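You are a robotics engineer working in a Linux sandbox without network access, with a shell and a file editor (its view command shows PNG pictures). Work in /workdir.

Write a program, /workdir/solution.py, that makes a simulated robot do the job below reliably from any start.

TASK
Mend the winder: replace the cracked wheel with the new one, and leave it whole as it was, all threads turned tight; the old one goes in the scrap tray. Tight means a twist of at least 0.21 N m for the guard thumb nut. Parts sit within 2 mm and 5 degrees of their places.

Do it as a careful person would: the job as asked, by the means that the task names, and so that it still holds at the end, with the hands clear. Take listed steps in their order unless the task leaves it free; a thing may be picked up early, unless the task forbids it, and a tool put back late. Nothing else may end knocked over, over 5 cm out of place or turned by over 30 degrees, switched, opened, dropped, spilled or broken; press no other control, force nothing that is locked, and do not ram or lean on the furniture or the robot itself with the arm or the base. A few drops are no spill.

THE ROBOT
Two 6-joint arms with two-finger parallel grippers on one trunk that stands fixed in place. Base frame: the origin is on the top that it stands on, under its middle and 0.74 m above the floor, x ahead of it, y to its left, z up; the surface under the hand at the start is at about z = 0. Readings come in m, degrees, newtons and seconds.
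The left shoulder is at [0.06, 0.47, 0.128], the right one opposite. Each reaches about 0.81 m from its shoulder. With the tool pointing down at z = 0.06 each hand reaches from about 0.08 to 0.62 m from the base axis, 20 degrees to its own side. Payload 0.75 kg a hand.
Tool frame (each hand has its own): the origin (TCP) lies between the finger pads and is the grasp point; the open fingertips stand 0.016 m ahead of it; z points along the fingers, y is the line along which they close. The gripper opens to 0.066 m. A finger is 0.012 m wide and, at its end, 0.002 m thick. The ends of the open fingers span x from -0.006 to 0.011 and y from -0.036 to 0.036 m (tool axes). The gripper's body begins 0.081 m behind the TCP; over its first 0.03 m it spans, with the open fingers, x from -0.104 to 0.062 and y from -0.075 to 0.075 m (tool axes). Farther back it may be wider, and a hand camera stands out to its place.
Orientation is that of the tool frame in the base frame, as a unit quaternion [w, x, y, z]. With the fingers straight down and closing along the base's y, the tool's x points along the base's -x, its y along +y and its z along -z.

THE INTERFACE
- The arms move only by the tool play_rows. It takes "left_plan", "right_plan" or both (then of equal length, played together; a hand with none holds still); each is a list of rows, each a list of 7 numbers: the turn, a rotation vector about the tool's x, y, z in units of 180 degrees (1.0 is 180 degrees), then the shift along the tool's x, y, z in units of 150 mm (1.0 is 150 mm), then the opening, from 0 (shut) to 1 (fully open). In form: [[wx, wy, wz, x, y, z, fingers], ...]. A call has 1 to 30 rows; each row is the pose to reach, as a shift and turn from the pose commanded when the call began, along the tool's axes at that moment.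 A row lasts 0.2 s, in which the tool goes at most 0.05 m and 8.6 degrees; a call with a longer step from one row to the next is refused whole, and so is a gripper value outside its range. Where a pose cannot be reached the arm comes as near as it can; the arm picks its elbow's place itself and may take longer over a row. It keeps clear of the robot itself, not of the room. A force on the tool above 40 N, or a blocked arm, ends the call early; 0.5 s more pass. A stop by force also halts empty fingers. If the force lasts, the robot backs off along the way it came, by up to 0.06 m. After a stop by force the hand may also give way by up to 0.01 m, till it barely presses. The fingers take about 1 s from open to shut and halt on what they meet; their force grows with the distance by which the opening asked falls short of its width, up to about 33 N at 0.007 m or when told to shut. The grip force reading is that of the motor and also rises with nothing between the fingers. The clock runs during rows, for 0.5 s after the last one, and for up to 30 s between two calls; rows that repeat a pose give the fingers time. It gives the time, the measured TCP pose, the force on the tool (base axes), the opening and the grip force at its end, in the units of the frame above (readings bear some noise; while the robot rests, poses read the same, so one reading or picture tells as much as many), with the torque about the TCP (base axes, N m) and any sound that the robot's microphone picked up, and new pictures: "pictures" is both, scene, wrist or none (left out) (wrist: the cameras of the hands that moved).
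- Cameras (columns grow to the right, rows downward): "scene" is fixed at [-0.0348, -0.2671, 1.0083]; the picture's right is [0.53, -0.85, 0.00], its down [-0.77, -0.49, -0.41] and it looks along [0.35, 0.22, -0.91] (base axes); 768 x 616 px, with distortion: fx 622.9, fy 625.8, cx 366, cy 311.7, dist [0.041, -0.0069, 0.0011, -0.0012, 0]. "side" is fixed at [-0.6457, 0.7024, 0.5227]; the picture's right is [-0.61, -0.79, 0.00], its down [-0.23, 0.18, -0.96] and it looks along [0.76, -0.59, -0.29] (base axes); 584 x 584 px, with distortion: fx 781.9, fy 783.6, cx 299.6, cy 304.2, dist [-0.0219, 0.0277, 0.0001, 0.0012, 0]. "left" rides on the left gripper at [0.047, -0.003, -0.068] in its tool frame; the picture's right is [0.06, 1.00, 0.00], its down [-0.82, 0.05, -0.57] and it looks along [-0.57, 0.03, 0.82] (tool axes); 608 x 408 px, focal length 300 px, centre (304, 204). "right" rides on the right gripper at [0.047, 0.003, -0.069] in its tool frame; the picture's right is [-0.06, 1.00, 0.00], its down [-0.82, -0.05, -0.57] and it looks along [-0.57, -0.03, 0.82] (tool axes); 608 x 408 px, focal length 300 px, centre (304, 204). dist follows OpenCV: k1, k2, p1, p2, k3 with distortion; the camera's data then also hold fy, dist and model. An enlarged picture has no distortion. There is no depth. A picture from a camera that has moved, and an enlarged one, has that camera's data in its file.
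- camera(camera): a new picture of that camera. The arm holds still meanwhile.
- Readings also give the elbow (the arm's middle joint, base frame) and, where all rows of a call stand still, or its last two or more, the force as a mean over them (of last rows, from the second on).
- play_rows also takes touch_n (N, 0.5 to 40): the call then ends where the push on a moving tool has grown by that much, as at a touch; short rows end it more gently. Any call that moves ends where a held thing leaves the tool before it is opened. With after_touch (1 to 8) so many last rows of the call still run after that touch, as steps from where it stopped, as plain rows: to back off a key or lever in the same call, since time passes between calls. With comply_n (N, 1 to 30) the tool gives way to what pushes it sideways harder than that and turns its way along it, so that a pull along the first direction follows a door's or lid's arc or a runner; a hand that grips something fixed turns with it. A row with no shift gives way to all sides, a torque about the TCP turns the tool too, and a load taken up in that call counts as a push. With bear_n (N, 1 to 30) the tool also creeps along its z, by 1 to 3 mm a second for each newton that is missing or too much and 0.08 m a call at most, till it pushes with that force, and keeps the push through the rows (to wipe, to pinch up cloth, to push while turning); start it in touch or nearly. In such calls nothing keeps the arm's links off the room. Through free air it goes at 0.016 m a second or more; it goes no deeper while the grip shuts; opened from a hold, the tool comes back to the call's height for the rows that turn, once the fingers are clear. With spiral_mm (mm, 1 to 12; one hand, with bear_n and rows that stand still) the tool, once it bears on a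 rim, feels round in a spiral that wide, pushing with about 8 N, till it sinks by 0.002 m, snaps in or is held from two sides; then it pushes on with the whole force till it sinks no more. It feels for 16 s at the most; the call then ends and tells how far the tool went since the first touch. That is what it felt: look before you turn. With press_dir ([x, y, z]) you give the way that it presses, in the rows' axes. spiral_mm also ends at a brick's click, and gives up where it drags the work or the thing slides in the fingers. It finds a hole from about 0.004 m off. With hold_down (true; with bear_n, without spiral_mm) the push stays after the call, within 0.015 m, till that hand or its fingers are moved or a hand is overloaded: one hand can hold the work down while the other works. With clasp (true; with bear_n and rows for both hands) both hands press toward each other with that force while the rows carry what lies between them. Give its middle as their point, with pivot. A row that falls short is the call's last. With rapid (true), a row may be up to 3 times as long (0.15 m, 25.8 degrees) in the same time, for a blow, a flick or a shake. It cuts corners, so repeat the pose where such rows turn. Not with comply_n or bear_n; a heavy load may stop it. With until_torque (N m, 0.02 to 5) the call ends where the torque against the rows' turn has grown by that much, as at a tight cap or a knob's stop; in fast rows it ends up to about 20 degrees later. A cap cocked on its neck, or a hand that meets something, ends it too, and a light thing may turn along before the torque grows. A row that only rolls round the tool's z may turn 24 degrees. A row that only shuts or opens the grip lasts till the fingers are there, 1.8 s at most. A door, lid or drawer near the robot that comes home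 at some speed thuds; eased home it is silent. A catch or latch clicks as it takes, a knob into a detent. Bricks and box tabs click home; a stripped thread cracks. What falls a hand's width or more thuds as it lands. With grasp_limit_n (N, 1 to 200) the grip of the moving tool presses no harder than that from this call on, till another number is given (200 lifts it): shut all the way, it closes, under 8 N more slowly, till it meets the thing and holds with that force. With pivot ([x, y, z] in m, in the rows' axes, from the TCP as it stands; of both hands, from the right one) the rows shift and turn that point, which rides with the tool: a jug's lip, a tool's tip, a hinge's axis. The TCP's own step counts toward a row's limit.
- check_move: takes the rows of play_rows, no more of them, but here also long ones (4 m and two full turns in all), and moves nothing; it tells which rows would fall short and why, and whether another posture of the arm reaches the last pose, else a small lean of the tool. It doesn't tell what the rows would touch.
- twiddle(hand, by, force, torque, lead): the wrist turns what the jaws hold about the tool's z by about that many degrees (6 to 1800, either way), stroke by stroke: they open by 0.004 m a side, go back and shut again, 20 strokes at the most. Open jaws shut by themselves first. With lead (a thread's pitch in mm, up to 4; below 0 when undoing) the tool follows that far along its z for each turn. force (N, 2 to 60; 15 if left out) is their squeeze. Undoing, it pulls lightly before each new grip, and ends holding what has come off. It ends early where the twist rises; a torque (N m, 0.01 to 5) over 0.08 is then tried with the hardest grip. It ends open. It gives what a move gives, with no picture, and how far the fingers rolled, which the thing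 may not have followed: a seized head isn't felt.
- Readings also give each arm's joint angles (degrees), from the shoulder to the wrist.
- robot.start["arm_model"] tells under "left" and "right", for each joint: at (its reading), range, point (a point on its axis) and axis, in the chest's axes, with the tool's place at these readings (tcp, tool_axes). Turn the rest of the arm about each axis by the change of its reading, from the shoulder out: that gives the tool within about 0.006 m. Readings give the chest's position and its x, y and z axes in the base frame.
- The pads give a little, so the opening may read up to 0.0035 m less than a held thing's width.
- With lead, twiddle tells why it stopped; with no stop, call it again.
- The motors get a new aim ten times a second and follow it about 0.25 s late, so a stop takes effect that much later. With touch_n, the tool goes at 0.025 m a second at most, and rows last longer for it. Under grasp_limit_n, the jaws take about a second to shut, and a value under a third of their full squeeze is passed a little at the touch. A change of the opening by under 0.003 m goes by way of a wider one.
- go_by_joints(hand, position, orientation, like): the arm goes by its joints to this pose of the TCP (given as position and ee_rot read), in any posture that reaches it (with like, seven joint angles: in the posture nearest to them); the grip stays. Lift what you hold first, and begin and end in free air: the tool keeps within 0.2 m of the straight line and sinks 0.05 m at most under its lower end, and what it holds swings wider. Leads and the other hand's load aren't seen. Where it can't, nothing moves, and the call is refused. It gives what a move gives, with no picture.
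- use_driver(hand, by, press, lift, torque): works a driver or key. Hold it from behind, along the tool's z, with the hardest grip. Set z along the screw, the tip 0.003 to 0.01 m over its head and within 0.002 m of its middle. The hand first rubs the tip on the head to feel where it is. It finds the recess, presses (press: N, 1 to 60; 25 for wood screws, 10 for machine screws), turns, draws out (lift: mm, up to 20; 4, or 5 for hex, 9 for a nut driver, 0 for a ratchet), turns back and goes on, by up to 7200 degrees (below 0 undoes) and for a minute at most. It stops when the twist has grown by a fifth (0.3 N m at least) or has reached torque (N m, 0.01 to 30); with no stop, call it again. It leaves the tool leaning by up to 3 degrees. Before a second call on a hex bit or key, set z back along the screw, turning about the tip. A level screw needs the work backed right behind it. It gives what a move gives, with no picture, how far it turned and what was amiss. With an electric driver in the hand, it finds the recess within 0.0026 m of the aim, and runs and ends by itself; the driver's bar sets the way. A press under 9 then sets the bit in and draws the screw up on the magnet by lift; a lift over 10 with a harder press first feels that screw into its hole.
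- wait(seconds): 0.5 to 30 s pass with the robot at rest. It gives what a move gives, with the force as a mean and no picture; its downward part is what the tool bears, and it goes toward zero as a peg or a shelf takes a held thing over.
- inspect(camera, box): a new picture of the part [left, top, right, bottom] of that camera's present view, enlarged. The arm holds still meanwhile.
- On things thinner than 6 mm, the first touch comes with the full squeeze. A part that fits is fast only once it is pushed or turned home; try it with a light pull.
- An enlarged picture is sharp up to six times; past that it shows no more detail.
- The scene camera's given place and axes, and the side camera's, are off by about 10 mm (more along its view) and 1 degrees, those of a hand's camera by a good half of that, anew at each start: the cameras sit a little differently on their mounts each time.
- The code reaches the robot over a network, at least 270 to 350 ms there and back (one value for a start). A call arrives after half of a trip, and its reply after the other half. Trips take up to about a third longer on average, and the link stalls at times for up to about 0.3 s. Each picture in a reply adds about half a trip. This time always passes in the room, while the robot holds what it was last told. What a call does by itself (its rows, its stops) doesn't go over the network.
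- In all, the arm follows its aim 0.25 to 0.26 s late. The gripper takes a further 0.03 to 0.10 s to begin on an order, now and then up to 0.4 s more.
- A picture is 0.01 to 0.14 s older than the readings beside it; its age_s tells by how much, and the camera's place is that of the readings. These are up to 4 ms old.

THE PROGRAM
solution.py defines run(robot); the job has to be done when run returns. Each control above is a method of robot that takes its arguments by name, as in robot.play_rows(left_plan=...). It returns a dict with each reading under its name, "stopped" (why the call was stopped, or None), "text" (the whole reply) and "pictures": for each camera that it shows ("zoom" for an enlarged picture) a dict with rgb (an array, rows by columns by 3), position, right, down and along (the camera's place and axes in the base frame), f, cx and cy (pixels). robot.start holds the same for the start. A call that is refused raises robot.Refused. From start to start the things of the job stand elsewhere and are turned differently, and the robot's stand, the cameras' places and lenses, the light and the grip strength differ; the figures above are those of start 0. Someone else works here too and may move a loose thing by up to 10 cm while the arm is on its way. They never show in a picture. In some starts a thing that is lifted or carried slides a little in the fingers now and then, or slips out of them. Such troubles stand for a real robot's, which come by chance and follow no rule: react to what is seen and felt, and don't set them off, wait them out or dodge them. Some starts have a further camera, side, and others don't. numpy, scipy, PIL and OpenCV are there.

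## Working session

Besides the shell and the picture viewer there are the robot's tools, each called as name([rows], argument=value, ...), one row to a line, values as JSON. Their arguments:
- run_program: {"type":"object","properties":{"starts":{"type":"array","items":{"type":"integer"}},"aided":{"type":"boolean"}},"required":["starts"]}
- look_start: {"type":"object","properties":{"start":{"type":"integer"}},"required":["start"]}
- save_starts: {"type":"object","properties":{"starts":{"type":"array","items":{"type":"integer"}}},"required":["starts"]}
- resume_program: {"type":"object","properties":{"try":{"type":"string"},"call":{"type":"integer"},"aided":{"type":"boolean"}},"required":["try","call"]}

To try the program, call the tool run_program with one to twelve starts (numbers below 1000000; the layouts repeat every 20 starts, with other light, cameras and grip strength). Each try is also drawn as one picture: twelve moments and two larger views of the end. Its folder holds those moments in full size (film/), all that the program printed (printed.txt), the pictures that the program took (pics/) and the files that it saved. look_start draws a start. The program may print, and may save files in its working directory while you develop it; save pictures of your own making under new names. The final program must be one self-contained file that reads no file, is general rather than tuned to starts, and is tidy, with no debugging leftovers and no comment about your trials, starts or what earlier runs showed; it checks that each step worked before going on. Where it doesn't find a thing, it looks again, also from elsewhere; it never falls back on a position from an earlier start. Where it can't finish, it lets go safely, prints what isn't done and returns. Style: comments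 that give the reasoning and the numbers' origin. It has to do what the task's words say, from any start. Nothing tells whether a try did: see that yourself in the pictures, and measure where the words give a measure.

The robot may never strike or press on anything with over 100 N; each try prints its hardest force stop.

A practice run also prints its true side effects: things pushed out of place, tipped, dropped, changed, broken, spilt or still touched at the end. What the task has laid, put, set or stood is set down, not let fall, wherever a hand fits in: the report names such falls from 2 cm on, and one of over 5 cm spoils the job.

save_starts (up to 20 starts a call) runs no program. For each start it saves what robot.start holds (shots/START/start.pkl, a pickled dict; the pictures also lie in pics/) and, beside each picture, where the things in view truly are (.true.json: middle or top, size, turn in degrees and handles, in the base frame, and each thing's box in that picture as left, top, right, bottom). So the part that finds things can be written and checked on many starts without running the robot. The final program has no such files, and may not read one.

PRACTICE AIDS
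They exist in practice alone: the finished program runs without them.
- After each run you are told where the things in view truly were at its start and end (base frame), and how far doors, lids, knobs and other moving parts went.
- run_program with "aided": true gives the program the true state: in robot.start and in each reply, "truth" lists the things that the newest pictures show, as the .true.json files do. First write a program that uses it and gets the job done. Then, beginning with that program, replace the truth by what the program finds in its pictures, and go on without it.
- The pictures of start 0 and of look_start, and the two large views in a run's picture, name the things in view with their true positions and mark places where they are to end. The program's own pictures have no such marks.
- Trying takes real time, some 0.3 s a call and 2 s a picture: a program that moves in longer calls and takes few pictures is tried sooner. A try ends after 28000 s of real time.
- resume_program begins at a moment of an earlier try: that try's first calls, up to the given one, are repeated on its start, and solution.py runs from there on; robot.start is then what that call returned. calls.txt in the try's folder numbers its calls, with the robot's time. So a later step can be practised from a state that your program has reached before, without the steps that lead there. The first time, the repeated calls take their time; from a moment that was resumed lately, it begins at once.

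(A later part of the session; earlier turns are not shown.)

```bash
cd /workdir && cat src/40_arm.py src/50_bench.py
```

```text
# ---------------------------------------------------------------- an arm

FULL_OPENING = 0.066
WRIST = 0.200     # behind the TCP; this and the next from robot.start["arm_model"]
STRETCH = 0.606   # shoulder to wrist with a straight elbow
ROLL_LIMIT = 155  # the last joint stops at 175 degrees either way
LEANS = (-36, 45)  # farther than this, the gripper's body would meet the bench
TRAIL = 0.018     # in free air the tool trails its aim by up to 0.012 m
BORNE = 15        # N; going down through free air, friction reads as up to 5 N


def finger_edges(opening, side):
    """Tip corner and upward direction of a finger's front and back edge, in the tool frame."""
    flip, gap = np.array([1, side, 1]), np.array([0, opening / 2, 0])
    return ((gap + [0.0080, 0.0003, 0.0172]) * flip, flip * [0.160, 0.545, -1],
            (gap + [-0.0019, 0.0, 0.0156]) * flip, flip * [-0.366, 0.105, -1])


def fingers_outline(opening):
    stretches = []
    for side in (-1, 1):
        front, up_front, back, up_back = finger_edges(opening, side)
        for start, end, outward, count in (
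                (front + 0.002 * up_front, front + 0.022 * up_front, (1, side, 0), 25),
                (back + 0.002 * up_back, back + 0.030 * up_back, (0, -side, 0), 25),
                (0.85 * front + 0.15 * back, 0.15 * front + 0.85 * back, (0, -side, 0.3), 10)):
            stretches.append((np.linspace(start, end, count), np.tile(unit(end - start), (count, 1)),
                              np.tile(outward, (count, 1)), black, but(black)))
    return lambda eye: stretches


def finger_hull(opening, side):
    """A finger is a wedge: 12 mm wide at its tip, 56 by 30 mm at its root."""
    return np.vstack([grid((-0.003, 0.009), side * (opening / 2 + np.array([-0.0005, 0.003])), 0.0175),
                      grid((-0.028, 0.028), side * (opening / 2 + np.array([0.004, 0.033])), -0.045)])


def hand_points(opening):
    """Points on the fingers, their rail, the camera, its mount and the wrist, in the tool frame."""
    fingers = [np.linspace(*np.split(finger_hull(opening, side), 2), 8).reshape(-1, 3) for side in (-1, 1)]
    return np.vstack(fingers + [border((-0.02, 0.02), (-0.076, 0.076), -0.068),
                                grid((0.045, 0.065), (-0.012, 0.012), -0.066),
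                                grid((-0.06, -0.083, -0.106), (-0.025, 0, 0.025), (-0.081, -0.125)),
                                circle(0.045, -0.14), circle(0.045, -0.2)])


def rows_short(reply):
    """The numbers of the rows that, in the robot's words, fall short."""
    found = re.search(r"(?:fall short|as far as the arm can): row ([\d, ]+)", reply["text"])
    return [int(number) for number in re.findall(r"\d+", found[1])] if found else []


class Arm:
    """One arm. Poses given to and by it are true ones, as far as its camera has shown.

    The motors' readings are off by millimetres and degrees, but by the same
    amount in the same posture. That error is measured against the winder.
    """

    def __init__(self, robot, side):
        self.robot, self.side, self.camera = robot, side, Camera(robot, side)
        self.shoulder = np.add(robot.start["chest position"], robot.start["arm_model"][side]["point"][1])
        self.load, self.held = None, None  # the part in the fingers, and its pose in the tool frame
        self.note(robot.start)
        self.aim = self.read  # what the motors are told
        self.grip = 1.0
        self.mount = self.read.inverse() @ self.camera.lens.pose  # the camera's pose in the tool frame
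        self.calibrated = False
        self.shift_error, self.turn_error = np.zeros(3), np.zeros(3)

    def note(self, reply):
        w, x, y, z = reply[self.side + "_ee_rot"]
        self.read = Pose(reply[self.side + "_position"], Rotation.from_quat([x, y, z, w]).as_matrix())
        self.opening = reply[self.side + "_opening"]
        self.force, self.moment = reply[self.side + "_force"][2], reply[self.side + "_moment"][2]

    # -- where the tool is

    def heading(self, p):
        return bearing(p - self.shoulder)

    @property
    def tool(self):
        # The turn error comes from the arm's joints, so it swings round with the arm.
        error = turn(spin(self.heading(self.read.p)) @ self.turn_error)
        return Pose(self.read.p + self.shift_error, error @ self.read.R)

    def reading_for(self, pose):
        p = pose.p - self.shift_error
        return Pose(p, turn(spin(self.heading(p)) @ self.turn_error).T @ pose.R)

    def correct(self, true):
        """Take this as the tool's true pose at the present readings."""
        self.shift_error = true.p - self.read.p
        self.turn_error = spin(-self.heading(self.read.p)) @ rotvec_of(true.R @ self.read.R.T)

    def roll(self, pose):
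        """The last joint's angle."""
        return wrap(bearing(np.cross(pose.R[:, 1], UP)) - self.heading(pose.p))

    def slack(self, pose):
        """By how much the arm could stretch farther than this pose needs."""
        return STRETCH - np.linalg.norm(self.reading_for(pose).out([0, 0, -WRIST]) - self.shoulder)

    def reaches(self, p):
        """Whether the fingers can point straight down there, with the elbow still well bent."""
        return self.slack(pointing_down(p, 0)) > 0.02

    def elbow(self, pose):
        """The elbow's rear corner from above: it swings out behind the shoulder as the arm folds."""
        wrist = pose.out([0, 0, -WRIST]) - self.shoulder
        pitch = np.arctan2(wrist[2], across(wrist)) + np.arccos(min(np.linalg.norm(wrist) / STRETCH, 1))
        return self.shoulder + unit(at_height(wrist, 0)) * (STRETCH / 2 * np.cos(pitch) - 0.085)

    def within_reach(self, pose):
        """The pose, leant toward the shoulder if the wrist would be too far out."""
        reading = self.reading_for(pose)
        back, home = -reading.R[:, 2], self.shoulder - reading.p
        far = np.linalg.norm(home)
        widest = np.arccos(np.clip((far ** 2 + WRIST ** 2 - (STRETCH - 0.012) ** 2) / (2 * far * WRIST), -1, 1))
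        lean = max(np.radians(angle_between(back, home)) - widest, 0)
        return Pose(pose.p, turn(unit(np.cross(back, home)) * lean) @ pose.R)

    # -- its camera

    def look(self, point=None, radius=None):
        self.camera.lens.pose = self.tool @ self.mount
        view = self.camera.look(point, radius)
        view.pose = self.camera.lens.pose
        for side in (-1, 1):
            view.mask(self.tool.out(finger_hull(self.opening, side)))
        return view

    def calibrate(self):
        """Find where the camera sits on the hand, from how it sees the empty fingers."""
        view = self.camera.look()
        view.pose = self.mount
        fingers, share = view.fit(fingers_outline(self.opening), Pose(), 0.006, 0.6)
        if share > 0.75 and np.linalg.norm(fingers.p) < 0.025:
            self.mount = fingers.inverse() @ self.mount
            self.calibrated = True
        return self.calibrated

    # -- moving

    def plan(self, aims):
        """These aims as the rows of a call. A turn of over 180 degrees goes on the same way round."""
        rows, turned = [], np.zeros(3)
        for aim in aims:
            step = self.aim.inverse() @ aim
            short = rotvec_of(step.R) / np.pi
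            turned = min(short, short - 2 * unit(short), key=lambda way: np.linalg.norm(way - turned))
            rows.append([*turned.tolist(), *(step.p / 0.15).tolist(), self.grip])
        return {self.side + "_plan": rows}

    def blocked(self, aims):
        """For up to 30 aims along this way, the last included: whether the arm would fall short of them.

        The mast on the robot's trunk leans this way or that, and only the robot itself knows how.
        """
        aims = aims[::-int(np.ceil(len(aims) / 30))][::-1]
        short = rows_short(self.robot.check_move(**self.plan(aims)))
        return [row + 1 in short for row in range(len(aims))]

    def play(self, aims, **options):
        """Send the motors through these aims, one a row. Tells whether all rows ran."""
        for first in range(0, len(aims), 30):
            batch, lead = aims[first:first + 30], self.aim.p - self.read.p
            reply = self.robot.play_rows(**self.plan(batch), **options)
            self.note(reply)
            short = len(batch) in rows_short(reply)
            if short:  # the aim has gone only as far as the arm can
                self.aim = self.read.shifted(np.clip(lead, -0.006, 0.006))
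            elif not reply["stopped"]:
                self.aim = batch[-1]
            elif "line" in reply["stopped"]:  # after a touch, the aim is level with the tool
                way = unit(batch[-1].p - self.aim.p)
                self.aim = self.aim.shifted(way * ((self.read.p - self.aim.p) @ way))
            else:
                self.aim = self.read
            self.check_load()
            missing = self.read.inverse() @ batch[-1]  # sag and friction account for 0.02 m and 8 degrees
            if short and (np.linalg.norm(missing.p) > 0.025 or np.linalg.norm(rotvec_of(missing.R)) > np.radians(12)):
                raise OutOfReach(f"the {self.side} arm fell short")
            if reply["stopped"]:
                return False
        return True

    def check_load(self):
        if self.load and self.opening < self.load.widths[0] - 0.008:
            part, self.load = self.load, None
            raise Mishap(f"the {part.name} slipped out of the fingers")

    def line(self, start, end, step, degrees=8.2):
        """Poses from start to end; the tool rolls the way that its last joint allows."""
        yaw = (self.heading(end.p) + self.roll(end)) - (self.heading(start.p) + self.roll(start))
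        lean = rotvec_of(spin(-yaw) @ end.R @ start.R.T)
        swept = abs(yaw) + np.degrees(np.linalg.norm(lean))
        count = int(max(np.linalg.norm(end.p - start.p) / step, swept / degrees)) + 1  # a row may turn 8.6
        return [Pose(start.p + k * (end.p - start.p), spin(k * yaw) @ turn(k * lean) @ start.R)
                for k in np.arange(1, count + 1) / count]

    def route(self, *poses, step=0.025):
        """The aims that lead through these poses."""
        aims = [self.aim]
        for pose in poses:
            aims += self.line(aims[-1], self.reading_for(self.within_reach(pose)), step)
        return aims[1:]

    def go(self, *poses, step=0.025):
        if not self.play(self.route(*poses, step=step)):
            raise Mishap(f"the {self.side} arm met something on its way")

    def shift(self, by, step=0.006, **options):
        return self.play(self.line(self.aim, self.aim.shifted(by), step), **options)

    def nudge(self, pose):
        """Move the aim by what is still missing, which makes up for sag and friction."""
        now = self.tool
        aim = Pose(self.aim.p + pose.p - now.p, pose.R @ now.R.T @ self.aim.R)
        if not self.play(self.line(self.aim, aim, 0.006)) or across(self.aim.p - self.read.p) > TRAIL:
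            raise Mishap(f"the {self.side} hand is caught on something")

    def centre(self, pose, tolerance):
        """Bring the tool over this pose. Its height stays, as reversing that upsets the rest."""
        for _ in range(6):
            if across(self.tool.p - pose.p) < tolerance and angle_between(self.tool.R[:, 2], pose.R[:, 2]) < 1:
                break
            self.nudge(Pose(at_height(pose.p, self.tool.p[2]), pose.R))

    def lower(self, pose):
        """Go down to this pose in steps, each of which makes up for the sideways error, or till the hand is borne."""
        for _ in range(int((self.tool.p[2] - pose.p[2]) / 0.005) + 8):
            if self.tool.p[2] > pose.p[2] + 0.0012 and self.force < BORNE:
                self.nudge(Pose(at_height(pose.p, max(self.tool.p[2] - 0.006, pose.p[2])), pose.R))

    def draw_up(self, pose):
        """Go up in such steps: a finger that strays against a light part would take it along."""
        for _ in range(10):
            if self.tool.p[2] < pose.p[2]:
                self.nudge(Pose(at_height(pose.p, self.tool.p[2] + 0.005), pose.R))

    def settle(self, pose):
        """Bring the tool to this pose from above or, if it has gone too far, from below."""
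        self.lower(pose.shifted(UP * 0.0005))
        for _ in range(4):
            if self.tool.p[2] < pose.p[2] - 0.002:
                self.nudge(pose)
        self.centre(pose, 0.0012)

    def sink(self, height, force):
        """Go straight down till something bears the tool, as is expected at this height.

        Friction can feel like a touch, so an early one counts only if it comes
        again. Tells by how much the tool has stayed above the height.
        """
        for _ in range(6):
            before = self.tool.p[2]
            free = self.shift(-UP * (max(before - height, 0) + 0.016), step=0.004, touch_n=force)
            left = self.tool.p[2] - height
            if left < -0.008 or not free and (left < 0.0015 or before - self.tool.p[2] < 0.001):
                break
        return left

    def wiggle(self):
        """Bear down with about 10 N while circling and rolling a little, so that a bore finds its shaft.

        A plain push doesn't do it: the joints' friction keeps the hand from giving way sideways.
        """
        self.play([Pose(self.aim.p + spin(45 * k) @ [0.0035 * min((24 - k) / 4, 1), 0, -0.009 * min(k / 5, 1)],
                        spin(10 * np.sin(k * np.pi / 6)) @ self.aim.R) for k in range(1, 25)])

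    def rolls(self, degrees):
        """The aims for a roll about the fingers' axis, anticlockwise from above."""
        count = int(abs(degrees) / 23.5) + 1  # a row that only rolls may turn 24 degrees
        return [self.aim @ Pose(R=spin(-degrees * k / count)) for k in range(1, count + 1)]

    def roll_range(self):
        """Between which angles the last joint can turn here."""
        now, ends = self.roll(self.read), []
        for end in (-ROLL_LIMIT, ROLL_LIMIT):
            blocked = self.blocked(self.rolls(end - now))
            ends.append(now + (end - now) * max(blocked.index(True) - 1, 0) / len(blocked) if any(blocked) else end)
        return ends

    def twist(self, degrees, rise=0.0, rest=0, **options):
        """Roll and rise by that much, and then stand still for some rows."""
        aims = self.rolls(degrees)
        aims = [aim @ Pose((0, 0, -rise * (k + 1) / len(aims))) for k, aim in enumerate(aims)]
        return self.play(aims + aims[-1:] * rest, **options)

    def open(self, opening):
        if self.load:
            self.load.pose, self.load = self.tool @ self.held, None
        self.grip = opening / FULL_OPENING
        self.play([self.aim])

    def shut_on(self, part):
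        """Tells whether the fingers have stopped at the part's width; the pads give 0.0035 m at most."""
        self.open(0.0)
        self.held, part.handled = self.tool.inverse() @ part.pose, True
        return part.widths[0] - 0.005 < self.opening < part.widths[1] + 0.002

# ---------------------------------------------------------------- the bench

ROOM = 0.02  # what the hand keeps from things, where it can: it strays by up to 0.01 m


def outside(excess):
    """Distance from a solid, given by how much a point exceeds its bounds along each axis."""
    return np.linalg.norm(np.maximum(excess, 0), axis=-1) + np.minimum(excess.max(-1), 0)


def from_box(points, xs, ys, top):
    return outside(np.maximum([xs[0], ys[0], -1] - points, points - [xs[1], ys[1], top]))


def from_post(points, middle, radius, top):
    return outside(np.stack([across(points[..., :2] - middle[:2]) - radius, points[..., 2] - top], -1))


def patch(middle, half, step):
    """Bench points in a square."""
    steps = np.arange(-half, half + step / 2, step)
    return grid(steps, steps) + at_height(middle, 0)


def ahead(step):
    """Bench points in front of the robot."""
    return grid(np.arange(-0.05, 0.65, step), np.arange(-0.5, 0.5, step))


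def standing(pose):
    """The nearest pose that stands flat on the bench."""
    return Pose(at_height(pose.p, 0), spin(bearing(pose.R[:, 0])))


class Bench:
    """What stands where. The scene camera's picture of the winder fixes the frame for all else."""

    def __init__(self, robot, parts):
        self.camera, self.parts = Camera(robot, "scene"), parts
        self.winder = self.leaflet = self.tray = self.overview = None

    # -- finding things

    def find_leaflet(self, view):
        """It stands ahead of the robot and shows its face; seen on edge, a streak of glare would pass for it."""
        spots = ahead(0.014)
        for guess, _ in view.candidates(LEAFLET_MARKS, spots[spots[:, 0] > 0.2], range(-60, 61, 5), 8):
            pose, share = view.fit(leaflet_outline, guess, (0.015, 0.015, 0.005), (1, 1, 4))
            if share > 0.5 and angle_between(pose.into(view.pose.p) + [LEAFLET_FOOT, 0, 0], LEAFLET_FACE) < 70:
                return standing(pose)

    def find_winder(self, view):
        for guess, score in view.candidates([SPOOL_MARK] + WINDER_MARKS, ahead(0.005), range(-180, 180, 5)):
            pose, share = view.fit(winder_outline, guess, (0.005, 0.005, 0.001), (0.3, 0.3, 4))
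            if score * share > 0.3:
                return standing(pose)

    def find_tray(self, view):
        for guess, score in view.candidates(TRAY_MARKS, ahead(0.006), range(-90, 90, 10), 2):
            pose, share = view.fit(tray_outline, guess, (0.01, 0.01, 0.005), (1, 1, 8))
            if score > 0.7 and share > 0.35:
                return standing(pose)

    def take_stock(self, view):
        """Tells whether, with this picture, the three large things have been found."""
        self.leaflet = self.leaflet or self.find_leaflet(view)
        self.without_leaflet(view)
        self.winder = self.winder or self.find_winder(view)
        self.tray = self.tray or self.find_tray(view)
        return self.leaflet and self.winder and self.tray

    def without_leaflet(self, view):
        """Its drawings look like the parts."""
        if self.leaflet:
            view.mask(self.leaflet.out(LEAFLET_HULL))
        return view

    def remember(self, stack):
        """Keep the view of the bench, with the stack painted out, to tell later what has come to lie where."""
        view = self.overview = self.without_leaflet(self.camera.look())
        body = view.colour_at(self.winder.out(border(BODY_X, BODY_Y, BODY_TOP, -0.012)))
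        view.fill(view.rgb, np.vstack([part.pose.out(part.hull(0.003)) for part in stack]), body.tolist())

    def without_lookalikes(self, view, part):
        """The grey and black parts that lie about could pass for one another."""
        for other in self.parts:
            if other.name != part.name and other.colour is not red and other.pose and not self.on_spindle(other):
                view.mask(other.pose.out(other.hull(0.003)))
        return self.without_leaflet(view)

    def confirm(self, look, part, guess):
        return part.make_out(lambda *ball: self.without_lookalikes(look(*ball), part), guess)

    def ground(self, spots, but_part):
        """The height of what a part would lie on at these spots."""
        levels = [BODY_TOP * (from_box(self.winder.into(spots), BODY_X, BODY_Y, 1) < 0),
                  TRAY_FLOOR * (from_box(self.tray.into(spots), TRAY_X, TRAY_Y, 1) < 0)]
        return np.max(levels + [part.pose.p[2] * (across(spots - part.pose.p) < part.radius)
                                for part in self.parts if part.pose and part is not but_part], 0)

    def find_part(self, look, part):
        """Seek the part on the spindle, and wherever it has room to lie but wasn't sought thrice in vain.

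        It shows by its colours or, to the scene camera, as something that wasn't there before.
        Only the latter tells the steel nut from the pale winder, or a tumbled part from other things.
        """
        spots = self.winder.out(grid(np.arange(*SEARCHED_X, 0.002), np.arange(*SEARCHED_Y, 0.002)))
        spots = spots[sum((across(spots - place) < 0.015 for place in part.missed), np.zeros(len(spots))) < 3]
        view, cues, guesses = self.without_lookalikes(look(), part), [part.marks], []
        tumbled = isinstance(part, Tumbled)
        if look == self.camera.look:
            view.compare(self.overview)
            fresh = [(changed, np.vstack([circle(k * part.radius) for k in (0.5, 0.9)])), part.marks[0]]
            cues = [fresh] if tumbled else [fresh, part.marks]
        elif tumbled:
            spots = spots[across(spots - self.winder.p) < 0.3]  # other things stand farther out
        if not tumbled:
            perches = self.winder.out(part.perches())
            odds = 1 - 10 * across(perches - self.winder.p)
            guesses = [guess for guess, _ in view.candidates(part.marks, perches, count=1, odds=odds)]
        spots[:, 2] = self.ground(spots, part) + part.height
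        odds = 1 / (1 + 1.5 * across(spots - self.winder.p))
        for marks in cues:
            guesses += [guess for guess, _ in view.candidates(marks, spots, count=20, odds=odds)
                        if self.distances(guess.p, part).min() > part.height / 2][:4]
        for guess in guesses:
            pose = self.confirm(look, part, guess)
            if pose:
                return pose

    def on_spindle(self, part):
        return across(part.pose.p - self.winder.p) < 0.004

    def in_tray(self, part):
        inside = from_box(self.tray.into(part.pose.p), TRAY_X, TRAY_Y, 1) < -TRAY_WALL
        return inside and part.pose.p[2] < TRAY_RIM + 0.006  # lying across the rim, it would be 0.013 m above it

    # -- keeping clear of them

    def distances(self, points, but_part=None):
        """From each solid to the points."""
        w, t, leaf = self.winder.into(points), self.tray.into(points), self.leaflet.into(points)
        tray = from_box(t, TRAY_X, TRAY_Y, 1)
        face = (leaf + [LEAFLET_FOOT, 0, 0]) @ LEAFLET_FACE
        leaflet = from_box(leaf, (-LEAFLET_FOOT, LEAFLET_FOOT), (-LEAFLET_END, LEAFLET_END), LEAFLET_RIDGE)
        solids = [from_box(w, BODY_X, BODY_Y, BODY_TOP),
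                  from_box(w, (-0.013, 0.013), np.add(BODY_Y, (-0.022, 0.022)), 0.008),  # its screwed-down lugs
                  from_post(w, SPOOL, SPOOL_RADIUS, 0.098), from_post(w, BOBBIN, BOBBIN_RADIUS, 0.068),
                  from_post(w, (0, 0), 0.004, SPINDLE_TIP), from_post(w, (0.022, 0), 0.002, 0.062),  # a brass pin
                  outside(np.stack([np.maximum(tray, -tray - TRAY_WALL), t[..., 2] - TRAY_RIM], -1)),
                  np.maximum(face, leaflet) - 0.008,  # it is light, and seen only from afar
                  from_post(points, (0, 0), 0.045, 0.06), from_post(points, (0, 0), 0.03, 1),  # the robot's trunk
                  from_post(points, (0.06, 0.47), 0.11, 0.05), from_post(points, (0.06, -0.47), 0.11, 0.05)]
        return np.array(solids + [from_post(points, part.pose.p, part.radius, part.pose.p[2])
                                  for part in self.parts if part.pose and part is not but_part])

    def crowding(self, poses, points, but_part=None):
        """For a body in each of these poses: 0 if it has room all round, 1 for each thing it touches, or more."""
        nearest = self.distances(np.array([pose.out(points) for pose in poses]), but_part).min(-1)
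        return (np.maximum(1 - nearest / ROOM, 0) ** 2 + 200 * np.maximum(-nearest, 0)).sum(0)

    def near_wall(self, elbows):
        """The like for an elbow, which is 0.09 m wide."""
        gaps = self.winder.into(elbows)[:, 1] - WALL_Y - 0.045
        return np.maximum(1 - gaps / ROOM, 0) ** 2

    def free_spots(self, part, arms):
        """Places on the bare bench that these arms reach, with room round the part; the best first."""
        spots = patch(self.winder.p, 0.3, 0.01)
        room = self.distances(spots + UP * 0.01, part).min(0) - part.radius
        spots, room = spots[room > 0.012], room[room > 0.012]
        wanted = 0.08 if part.upside_down or isinstance(part, Tumbled) else 0.04  # a leaning hand needs more
        bare = self.overview.scan([(wood, np.vstack([circle(0.015), circle(0.035), circle(0.055)]))], spots)
        cost = across(spots - self.winder.p) + 3 * np.maximum(wanted - room, 0) + 0.5 * (1 - bare)
        cost += 2 * np.maximum(0.16 - across(spots), 0)  # nearer the trunk, the hand can't turn every way
        for arm in arms:  # each keeps to its own side, which leaves the middle free for handing over
            cost += 2 * np.maximum(across(spots - arm.shoulder) - 0.45, 0)
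        offered = []
        for spot in spots[np.argsort(cost)]:
            if (spot[0] > 0 and all(across(spot - other) > 0.03 for other in offered)
                    and all(arm.reaches(spot + UP * 0.09) and across(spot - arm.shoulder) > 0.25 for arm in arms)):
                offered.append(spot)
                yield spot
```

```bash
cd /workdir && sed -n 1,300p src/60_job.py
```

```text
# ---------------------------------------------------------------- the job

HOVER = 0.05       # above a grasp: the part is in full view, and the fingers clear the spindle
CEILING = 0.35     # higher up, the wrist can't bend far enough to point the fingers down
SIGHT_YAW = -30    # to the winder: the camera sees three of its edges and the spool, and the fingers miss the pin
TIGHT = 0.21       # N m, as asked
TIGHTEN_TO = 0.33  # half as much again, as the twist is only reckoned from the motor's torque
# A bore finds the spindle's chamfered tip from 2 mm off. If it doesn't, the aim is varied by as
# much: first along the camera's line of sight (the tool's x), which the camera judges worst.
AIMS = 0.002 * np.array([(0, 0, 0), (1, 0, 0), (-1, 0, 0), (0, 1, 0), (0, -1, 0), (1.5, 1, 0), (1.5, -1, 0),
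                         (-1.5, 1, 0), (-1.5, -1, 0)])


class Job:
    def __init__(self, robot):
        self.arms = [Arm(robot, "left"), Arm(robot, "right")]
        self.arm = None  # the one at work
        self.snags = []  # the tool's poses where something has gone wrong since the last lift
        self.nut, self.guard = Nut(), Guard()
        self.old, self.new = Wheel("cracked wheel", old_tyre), Wheel("new wheel", new_tyre)
        self.bench = Bench(robot, [self.nut, self.guard, self.old, self.new])

    # -- getting about

    def home(self, arm):
        """High over the arm's own side of the bench, out of the scene camera's way."""
        return pointing_down((0.27, 0.45 * np.sign(arm.shoulder[1]), 0.31), 0)

    def over_spindle(self, height):
        return at_height(self.bench.winder.p, height)

    def body(self):
        """Points on the hand and on what it holds."""
        arm = self.arm
        points = hand_points(arm.opening)
        return np.vstack([points, arm.held.out(arm.load.hull(0))]) if arm.load else points

    def travel(self, goal):
        """Go up, across and down, by the shortest way that leaves room."""
        arm, bench, start, body = self.arm, self.bench, self.arm.tool, self.body()
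        aside = unit(np.cross(UP, goal.p - start.p))
        ways = []
        for lift in (0, 0.03, 0.06, 0.1):
            height = max(start.p[2], goal.p[2]) + lift
            for rise, fall in np.minimum([(height, height), (start.p[2] + lift, goal.p[2] + lift)], CEILING):
                up, over = Pose(at_height(start.p, rise), start.R), Pose(at_height(goal.p, fall), goal.R)
                level = arm.line(up, over, 0.015, 7)
                for bow in (0, -0.05, 0.05, -0.12, 0.12):
                    bowed = [pose.shifted(aside * bow * np.sin(np.pi * (k + 1) / len(level)))
                             for k, pose in enumerate(level)]
                    way = arm.line(start, up, 0.015) + bowed + arm.line(over, goal, 0.015)
                    length = np.linalg.norm(np.diff([pose.p for pose in way], axis=0), axis=1).sum()
                    ways.append((length, way))
        queue = sorted((length, False, k) for k, (length, _) in enumerate(ways))
        while queue:  # a way costs at least its length, so only the short ones need rating
            cost, rated, k = queue.pop(0)
            way = [arm.within_reach(pose) for pose in ways[k][1]]
            if not rated:
                cost += 0.3 * (bench.crowding(way, body) + bench.near_wall([arm.elbow(pose) for pose in way])).sum()
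                queue = sorted(queue + [(cost, True, k)])
            elif not any(arm.blocked(arm.route(*way))):
                return arm.go(*way)
        raise OutOfReach(f"there is no way for the {arm.side} arm")

    def rise(self, height):
        """Straight up, till the TCP is about that high. Going up, it trails its aim by 0.01 m."""
        arm = self.arm
        for _ in range(3):
            if arm.tool.p[2] < height - 0.006:
                arm.go(Pose(at_height(arm.tool.p, height + 0.01), arm.tool.R), step=0.012)

    def park(self):
        if self.arm:
            self.travel(self.home(self.arm))
            self.arm = None

    def take_over(self, arm):
        if arm is not self.arm:
            self.park()
            self.arm = arm
        if not arm.calibrated:
            self.get_bearings()

    def get_bearings(self):
        """Measure where the arm's camera sits and by how much its readings are off."""
        arm, bench, winder = self.arm, self.bench, self.bench.winder
        arm.open(0.05)  # the fingers read true once they have moved
        arm.open(FULL_OPENING)
        yaw, spots = bearing(winder.R[:, 0]), patch(winder.p, 0.2, 0.008)
        for swung, height in ((0, 0.19), (-40, 0.17), (40, 0.17), (-80, 0.2), (80, 0.2), (0, 0.23)):
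            place = winder.out([0, 0.02, height]) - spin(yaw + swung) @ [0.025, 0, 0]
            self.travel(pointing_down(place, yaw + swung))
            arm.camera.balance(bench.without_leaflet(arm.look()), spots[bench.distances(spots).min(0) > 0.02])
            if arm.calibrated or arm.calibrate():
                view = self.view_past_parts()
                for guess, _ in view.candidates(WINDER_MARKS + [SPOOL_MARK], patch(winder.p, 0.07, 0.003), [yaw]):
                    found, share = view.fit(winder_outline, guess, 0.01, 4)
                    if share > 0.55:
                        arm.correct(winder @ found.inverse() @ arm.tool)
                        return
        raise Trouble(f"the {arm.side} hand's camera doesn't make out the winder")

    def view_past_parts(self):
        arm = self.arm
        view = arm.look()
        for part in self.bench.parts:
            pose = arm.tool @ arm.held if part is arm.load else part.pose
            if pose:
                view.mask(pose.out(part.hull()))
        return view

    def sight(self):
        """Measure the tool's true pose anew, against the winder."""
        arm, winder = self.arm, self.bench.winder
        view = self.view_past_parts()
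        # A lug can pass for the body's end; a freer fit gets past that, but is less exact where little shows.
        firm, free = (view.fit(winder_outline, winder, 0.002 * doubt, doubt) for doubt in (1, 3))
        found, share = free if free[1] > firm[1] + 0.1 or firm[1] <= 0.55 else firm
        if share > 0.55:
            arm.correct(winder @ found.inverse() @ arm.tool)

    def rated(self, part, p, poses_at):
        """The tool's poses for the part at p, at every yaw, each with a cost for lack of room and for the turn."""
        arm, winder = self.arm, self.bench.winder
        at_spindle = across(p - winder.p) < 0.01
        liked = bearing(winder.R[:, 0]) + SIGHT_YAW if at_spindle else arm.heading(p) + arm.roll(arm.tool)
        sight_line = np.linspace(arm.mount.p, [part.radius, 0, 0.005], 12)
        points = np.vstack([hand_points(part.opening), sight_line])
        for swung in range(-180, 180, 10):
            tool = poses_at(liked + swung)
            crowding = self.bench.crowding([tool.shifted(UP * z) for z in (0, 0.025, HOVER)], points, part).max()
            yield crowding + abs(swung) / (200 if at_spindle else 1000), tool

    def tool_to_put(self, part, p, worst=np.inf):
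        """The tool's best pose to put the held part's frame at p."""
        level = part.level(self.arm.held).inverse()
        return self.best_of(self.rated(part, p, lambda yaw: Pose(p, spin(yaw)) @ level), worst)

    def tool_to_grasp(self, part):
        """The tool's best pose to grasp the part. It leans to get at it beside something, or to turn it over."""
        p, options = part.pose.p, []

        def tool_at(yaw):  # it leans about the middle of the pads, 0.006 m below the part's frame
            tool = self.arm.within_reach(pointing_down(p + UP * (part.bite + 0.02), yaw, lean))
            return Pose(p - UP * 0.006 - tool.R[:, 2] * (part.bite + 0.006), tool.R)

        for lean in [0] if self.bench.on_spindle(part) else [0, LEANS[0] / 2, LEANS[0]]:
            off = abs(lean - LEANS[0] * part.upside_down)
            options += [(cost + part.wrench(tool.R[:, 1]) + 0.15 * np.sqrt(off) + self.snagged(tool), tool)
                        for cost, tool in self.rated(part, p, tool_at)]
        return self.best_of(options, 6)

    def snagged(self, tool):
        """A cost for coming at a place in much the same way as has failed before."""
        return sum(max(1.5 - 2 * np.linalg.norm(rotvec_of(snag.R.T @ tool.R)), 0)
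                   for snag in self.snags if np.linalg.norm(snag.p - tool.p) < 0.04)

    def best_of(self, options, worst):
        """Of these costs and poses, the cheapest pose that the arm can take."""
        arm = self.arm
        options = sorted(((cost + 300 * max(0.01 - arm.slack(tool), 0) + 10 * (abs(arm.roll(tool)) > ROLL_LIMIT - 15), tool)
                          for cost, tool in options), key=lambda option: option[0])
        for cost, tool in options:
            low = tool.shifted(-UP * 0.008)  # the aim leads the tool
            if cost < min(options[0][0] + 1, worst) and not arm.blocked(arm.route(tool.shifted(UP * HOVER), low))[-1]:
                return tool
        raise OutOfReach(f"there is no room for the {arm.side} hand")

    # -- finding things

    def lookouts(self):
        """Ways to look for something: with the hands out of the way, and then with each hand's camera."""
        self.park()
        yield self.bench.camera.look
        for arm in self.arms:
            self.arm = arm
            for y in (0.28, 0.08):
                place = np.array([0.26, y * np.sign(arm.shoulder[1]), 0.33])  # above the leaflet's ridge
                for roll in (0, 120, -120):
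                    arm.go(pointing_down(place, arm.heading(place) + roll))
                    yield arm.look
            arm.go(self.home(arm))
            self.arm = None

    def search(self, name, find):
        for look in self.lookouts():
            found = find(look)
            if found:
                return found
        raise Trouble(f"{name} can't be found")

    def survey(self):
        """Take both hands out of the scene camera's way, and see what stands where."""
        bench = self.bench
        for arm in self.arms:
            # The hands start just in front of the leaflet's ridge: back off from it first.
            back = arm.tool.p + [-0.06, 0.1 * (self.home(arm).p[1] - arm.tool.p[1]), 0]
            arm.go(Pose(at_height(back, max(back[2], 0.29)), arm.tool.R), self.home(arm))
        bench.camera.balance(bench.camera.look(), patch((0.25, 0), 0.25, 0.01))
        self.search("the winder, the tray or the leaflet", lambda look: bench.take_stock(look()))
        stack = (self.old, self.guard, self.nut)
        for part in stack:
            part.pose = Pose(self.over_spindle(part.seated_top))
        self.park()
        bench.remember(stack)
        self.new.pose = bench.find_part(bench.camera.look, self.new)

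    def see(self, part, within):
        """Look at the part from where the hand is. Tells whether it lies where it was thought to."""
        bench, expected = self.bench, part.pose
        if expected.p[2] > BODY_TOP:
            self.sight()
        found = bench.confirm(self.arm.look, part, expected)
        if not found and not isinstance(part, Tumbled):
            found = bench.find_part(self.arm.look, part)
        part.pose = found or expected
        return found and np.linalg.norm(found.p - expected.p) < within

    # -- handling parts

    def working_point(self, p):
        """Where the TCP must be able to point straight down, to work at p."""
        return at_height(p, 0.115 if across(p - self.bench.winder.p) < 0.01 else 0.05)

    def arm_for(self, *places):
        """The arm that reaches all these places best; failing that, the first of them."""
        def rank(arm):
            slacks = [arm.slack(pointing_down(self.working_point(p), 0)) for p in places]
            reaches = all(arm.reaches(self.working_point(p)) for p in places)
            return reaches, (min(slacks) + 0.02 * (arm is self.arm) if reaches else slacks[0])
        return max(self.arms, key=rank)

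    def locate(self, part):
        """The part as it lies, sought if need be. Once it has been handled, it may have tumbled."""
        def find(look):
            for shape in (part, part.tumbled) if part.handled else (part,):
                shape.pose = self.bench.find_part(look, shape)
                if shape.pose:
                    return shape
        return part if part.pose else part.tumbled if part.tumbled.pose else self.search(f"the {part.name}", find)

    def pick(self, part, target):
        """Lift the part, flat or tumbled, with the arm that suits the target."""
        for _ in range(10):
            shape = self.locate(part)
            self.take_over(self.arm_for(shape.pose.p, target))
            arm, expected = self.arm, shape.pose
            arm.open(FULL_OPENING)
            self.travel(self.tool_to_grasp(shape).shifted(UP * HOVER))
            if not self.see(shape, 0.012):
                if shape.pose is expected:
                    shape.forget()
            elif self.unscrew() if shape is self.nut and self.bench.on_spindle(shape) else self.grasp(shape):
                return self.lift(shape)
            else:
                self.back_off(shape.pose.p[2] + HOVER)
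        raise Trouble(f"the {part.name} can't be grasped")

    def grasp(self, part):
        """Lower the open fingers round the part, with a look before they pass its top and one at the end."""
        arm = self.arm
        arm.open(part.opening)
        grasp = self.tool_to_grasp(part)
        if angle_between(grasp.R[:, 0], arm.tool.R[:, 0]) > 15:
            self.travel(grasp.shifted(UP * HOVER))
        for above, within in ((0.018, 0.007), (0.0, 0.005)):
            goal = grasp.shifted(UP * above)
            arm.centre(goal, 0.002)
            arm.lower(goal)
            expected = part.pose.p
            if not self.see(part, within):
                return False
            grasp = grasp.shifted(part.pose.p - expected)
        arm.settle(grasp)
        return arm.tool.p[2] < grasp.p[2] + 0.004 and arm.shut_on(part)

    def lift(self, part):
        """Take the gripped part clear of where it lay."""
        arm = self.arm
        clear = SPINDLE_TIP + 0.012 if self.bench.on_spindle(part) else part.pose.p[2] + 0.015
        arm.load, part.pose, part.missed, self.snags = part, None, [], []
        self.rise(arm.tool.p[2] + clear - (arm.tool @ arm.held).out(part.hull(0))[:, 2].min())

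    def back_off(self, height):
        """Let go of anything but the load, and rise."""
        arm = self.arm
        self.snags.append(arm.tool)
        if not arm.load:
            arm.open(min(max(arm.opening, 0.03) + 0.008, FULL_OPENING))
        self.rise(height)

    def measure_load(self):
        """See how the part sits in the fingers, where it may have slid and tilted."""
        arm, part = self.arm, self.arm.load
        view = arm.look(arm.tool.out(arm.held.p), 1.7 * part.radius)
        view.pose = arm.mount
        for doubt in (1, 1.6):
            shift = np.array([0.005, 0.0025, 0.005]) * doubt  # the pads keep it from shifting along their closing line
            held, share = view.fit(part.outline, arm.held, shift, (5 * doubt, 5 * doubt, 0.1), snap=True)
```

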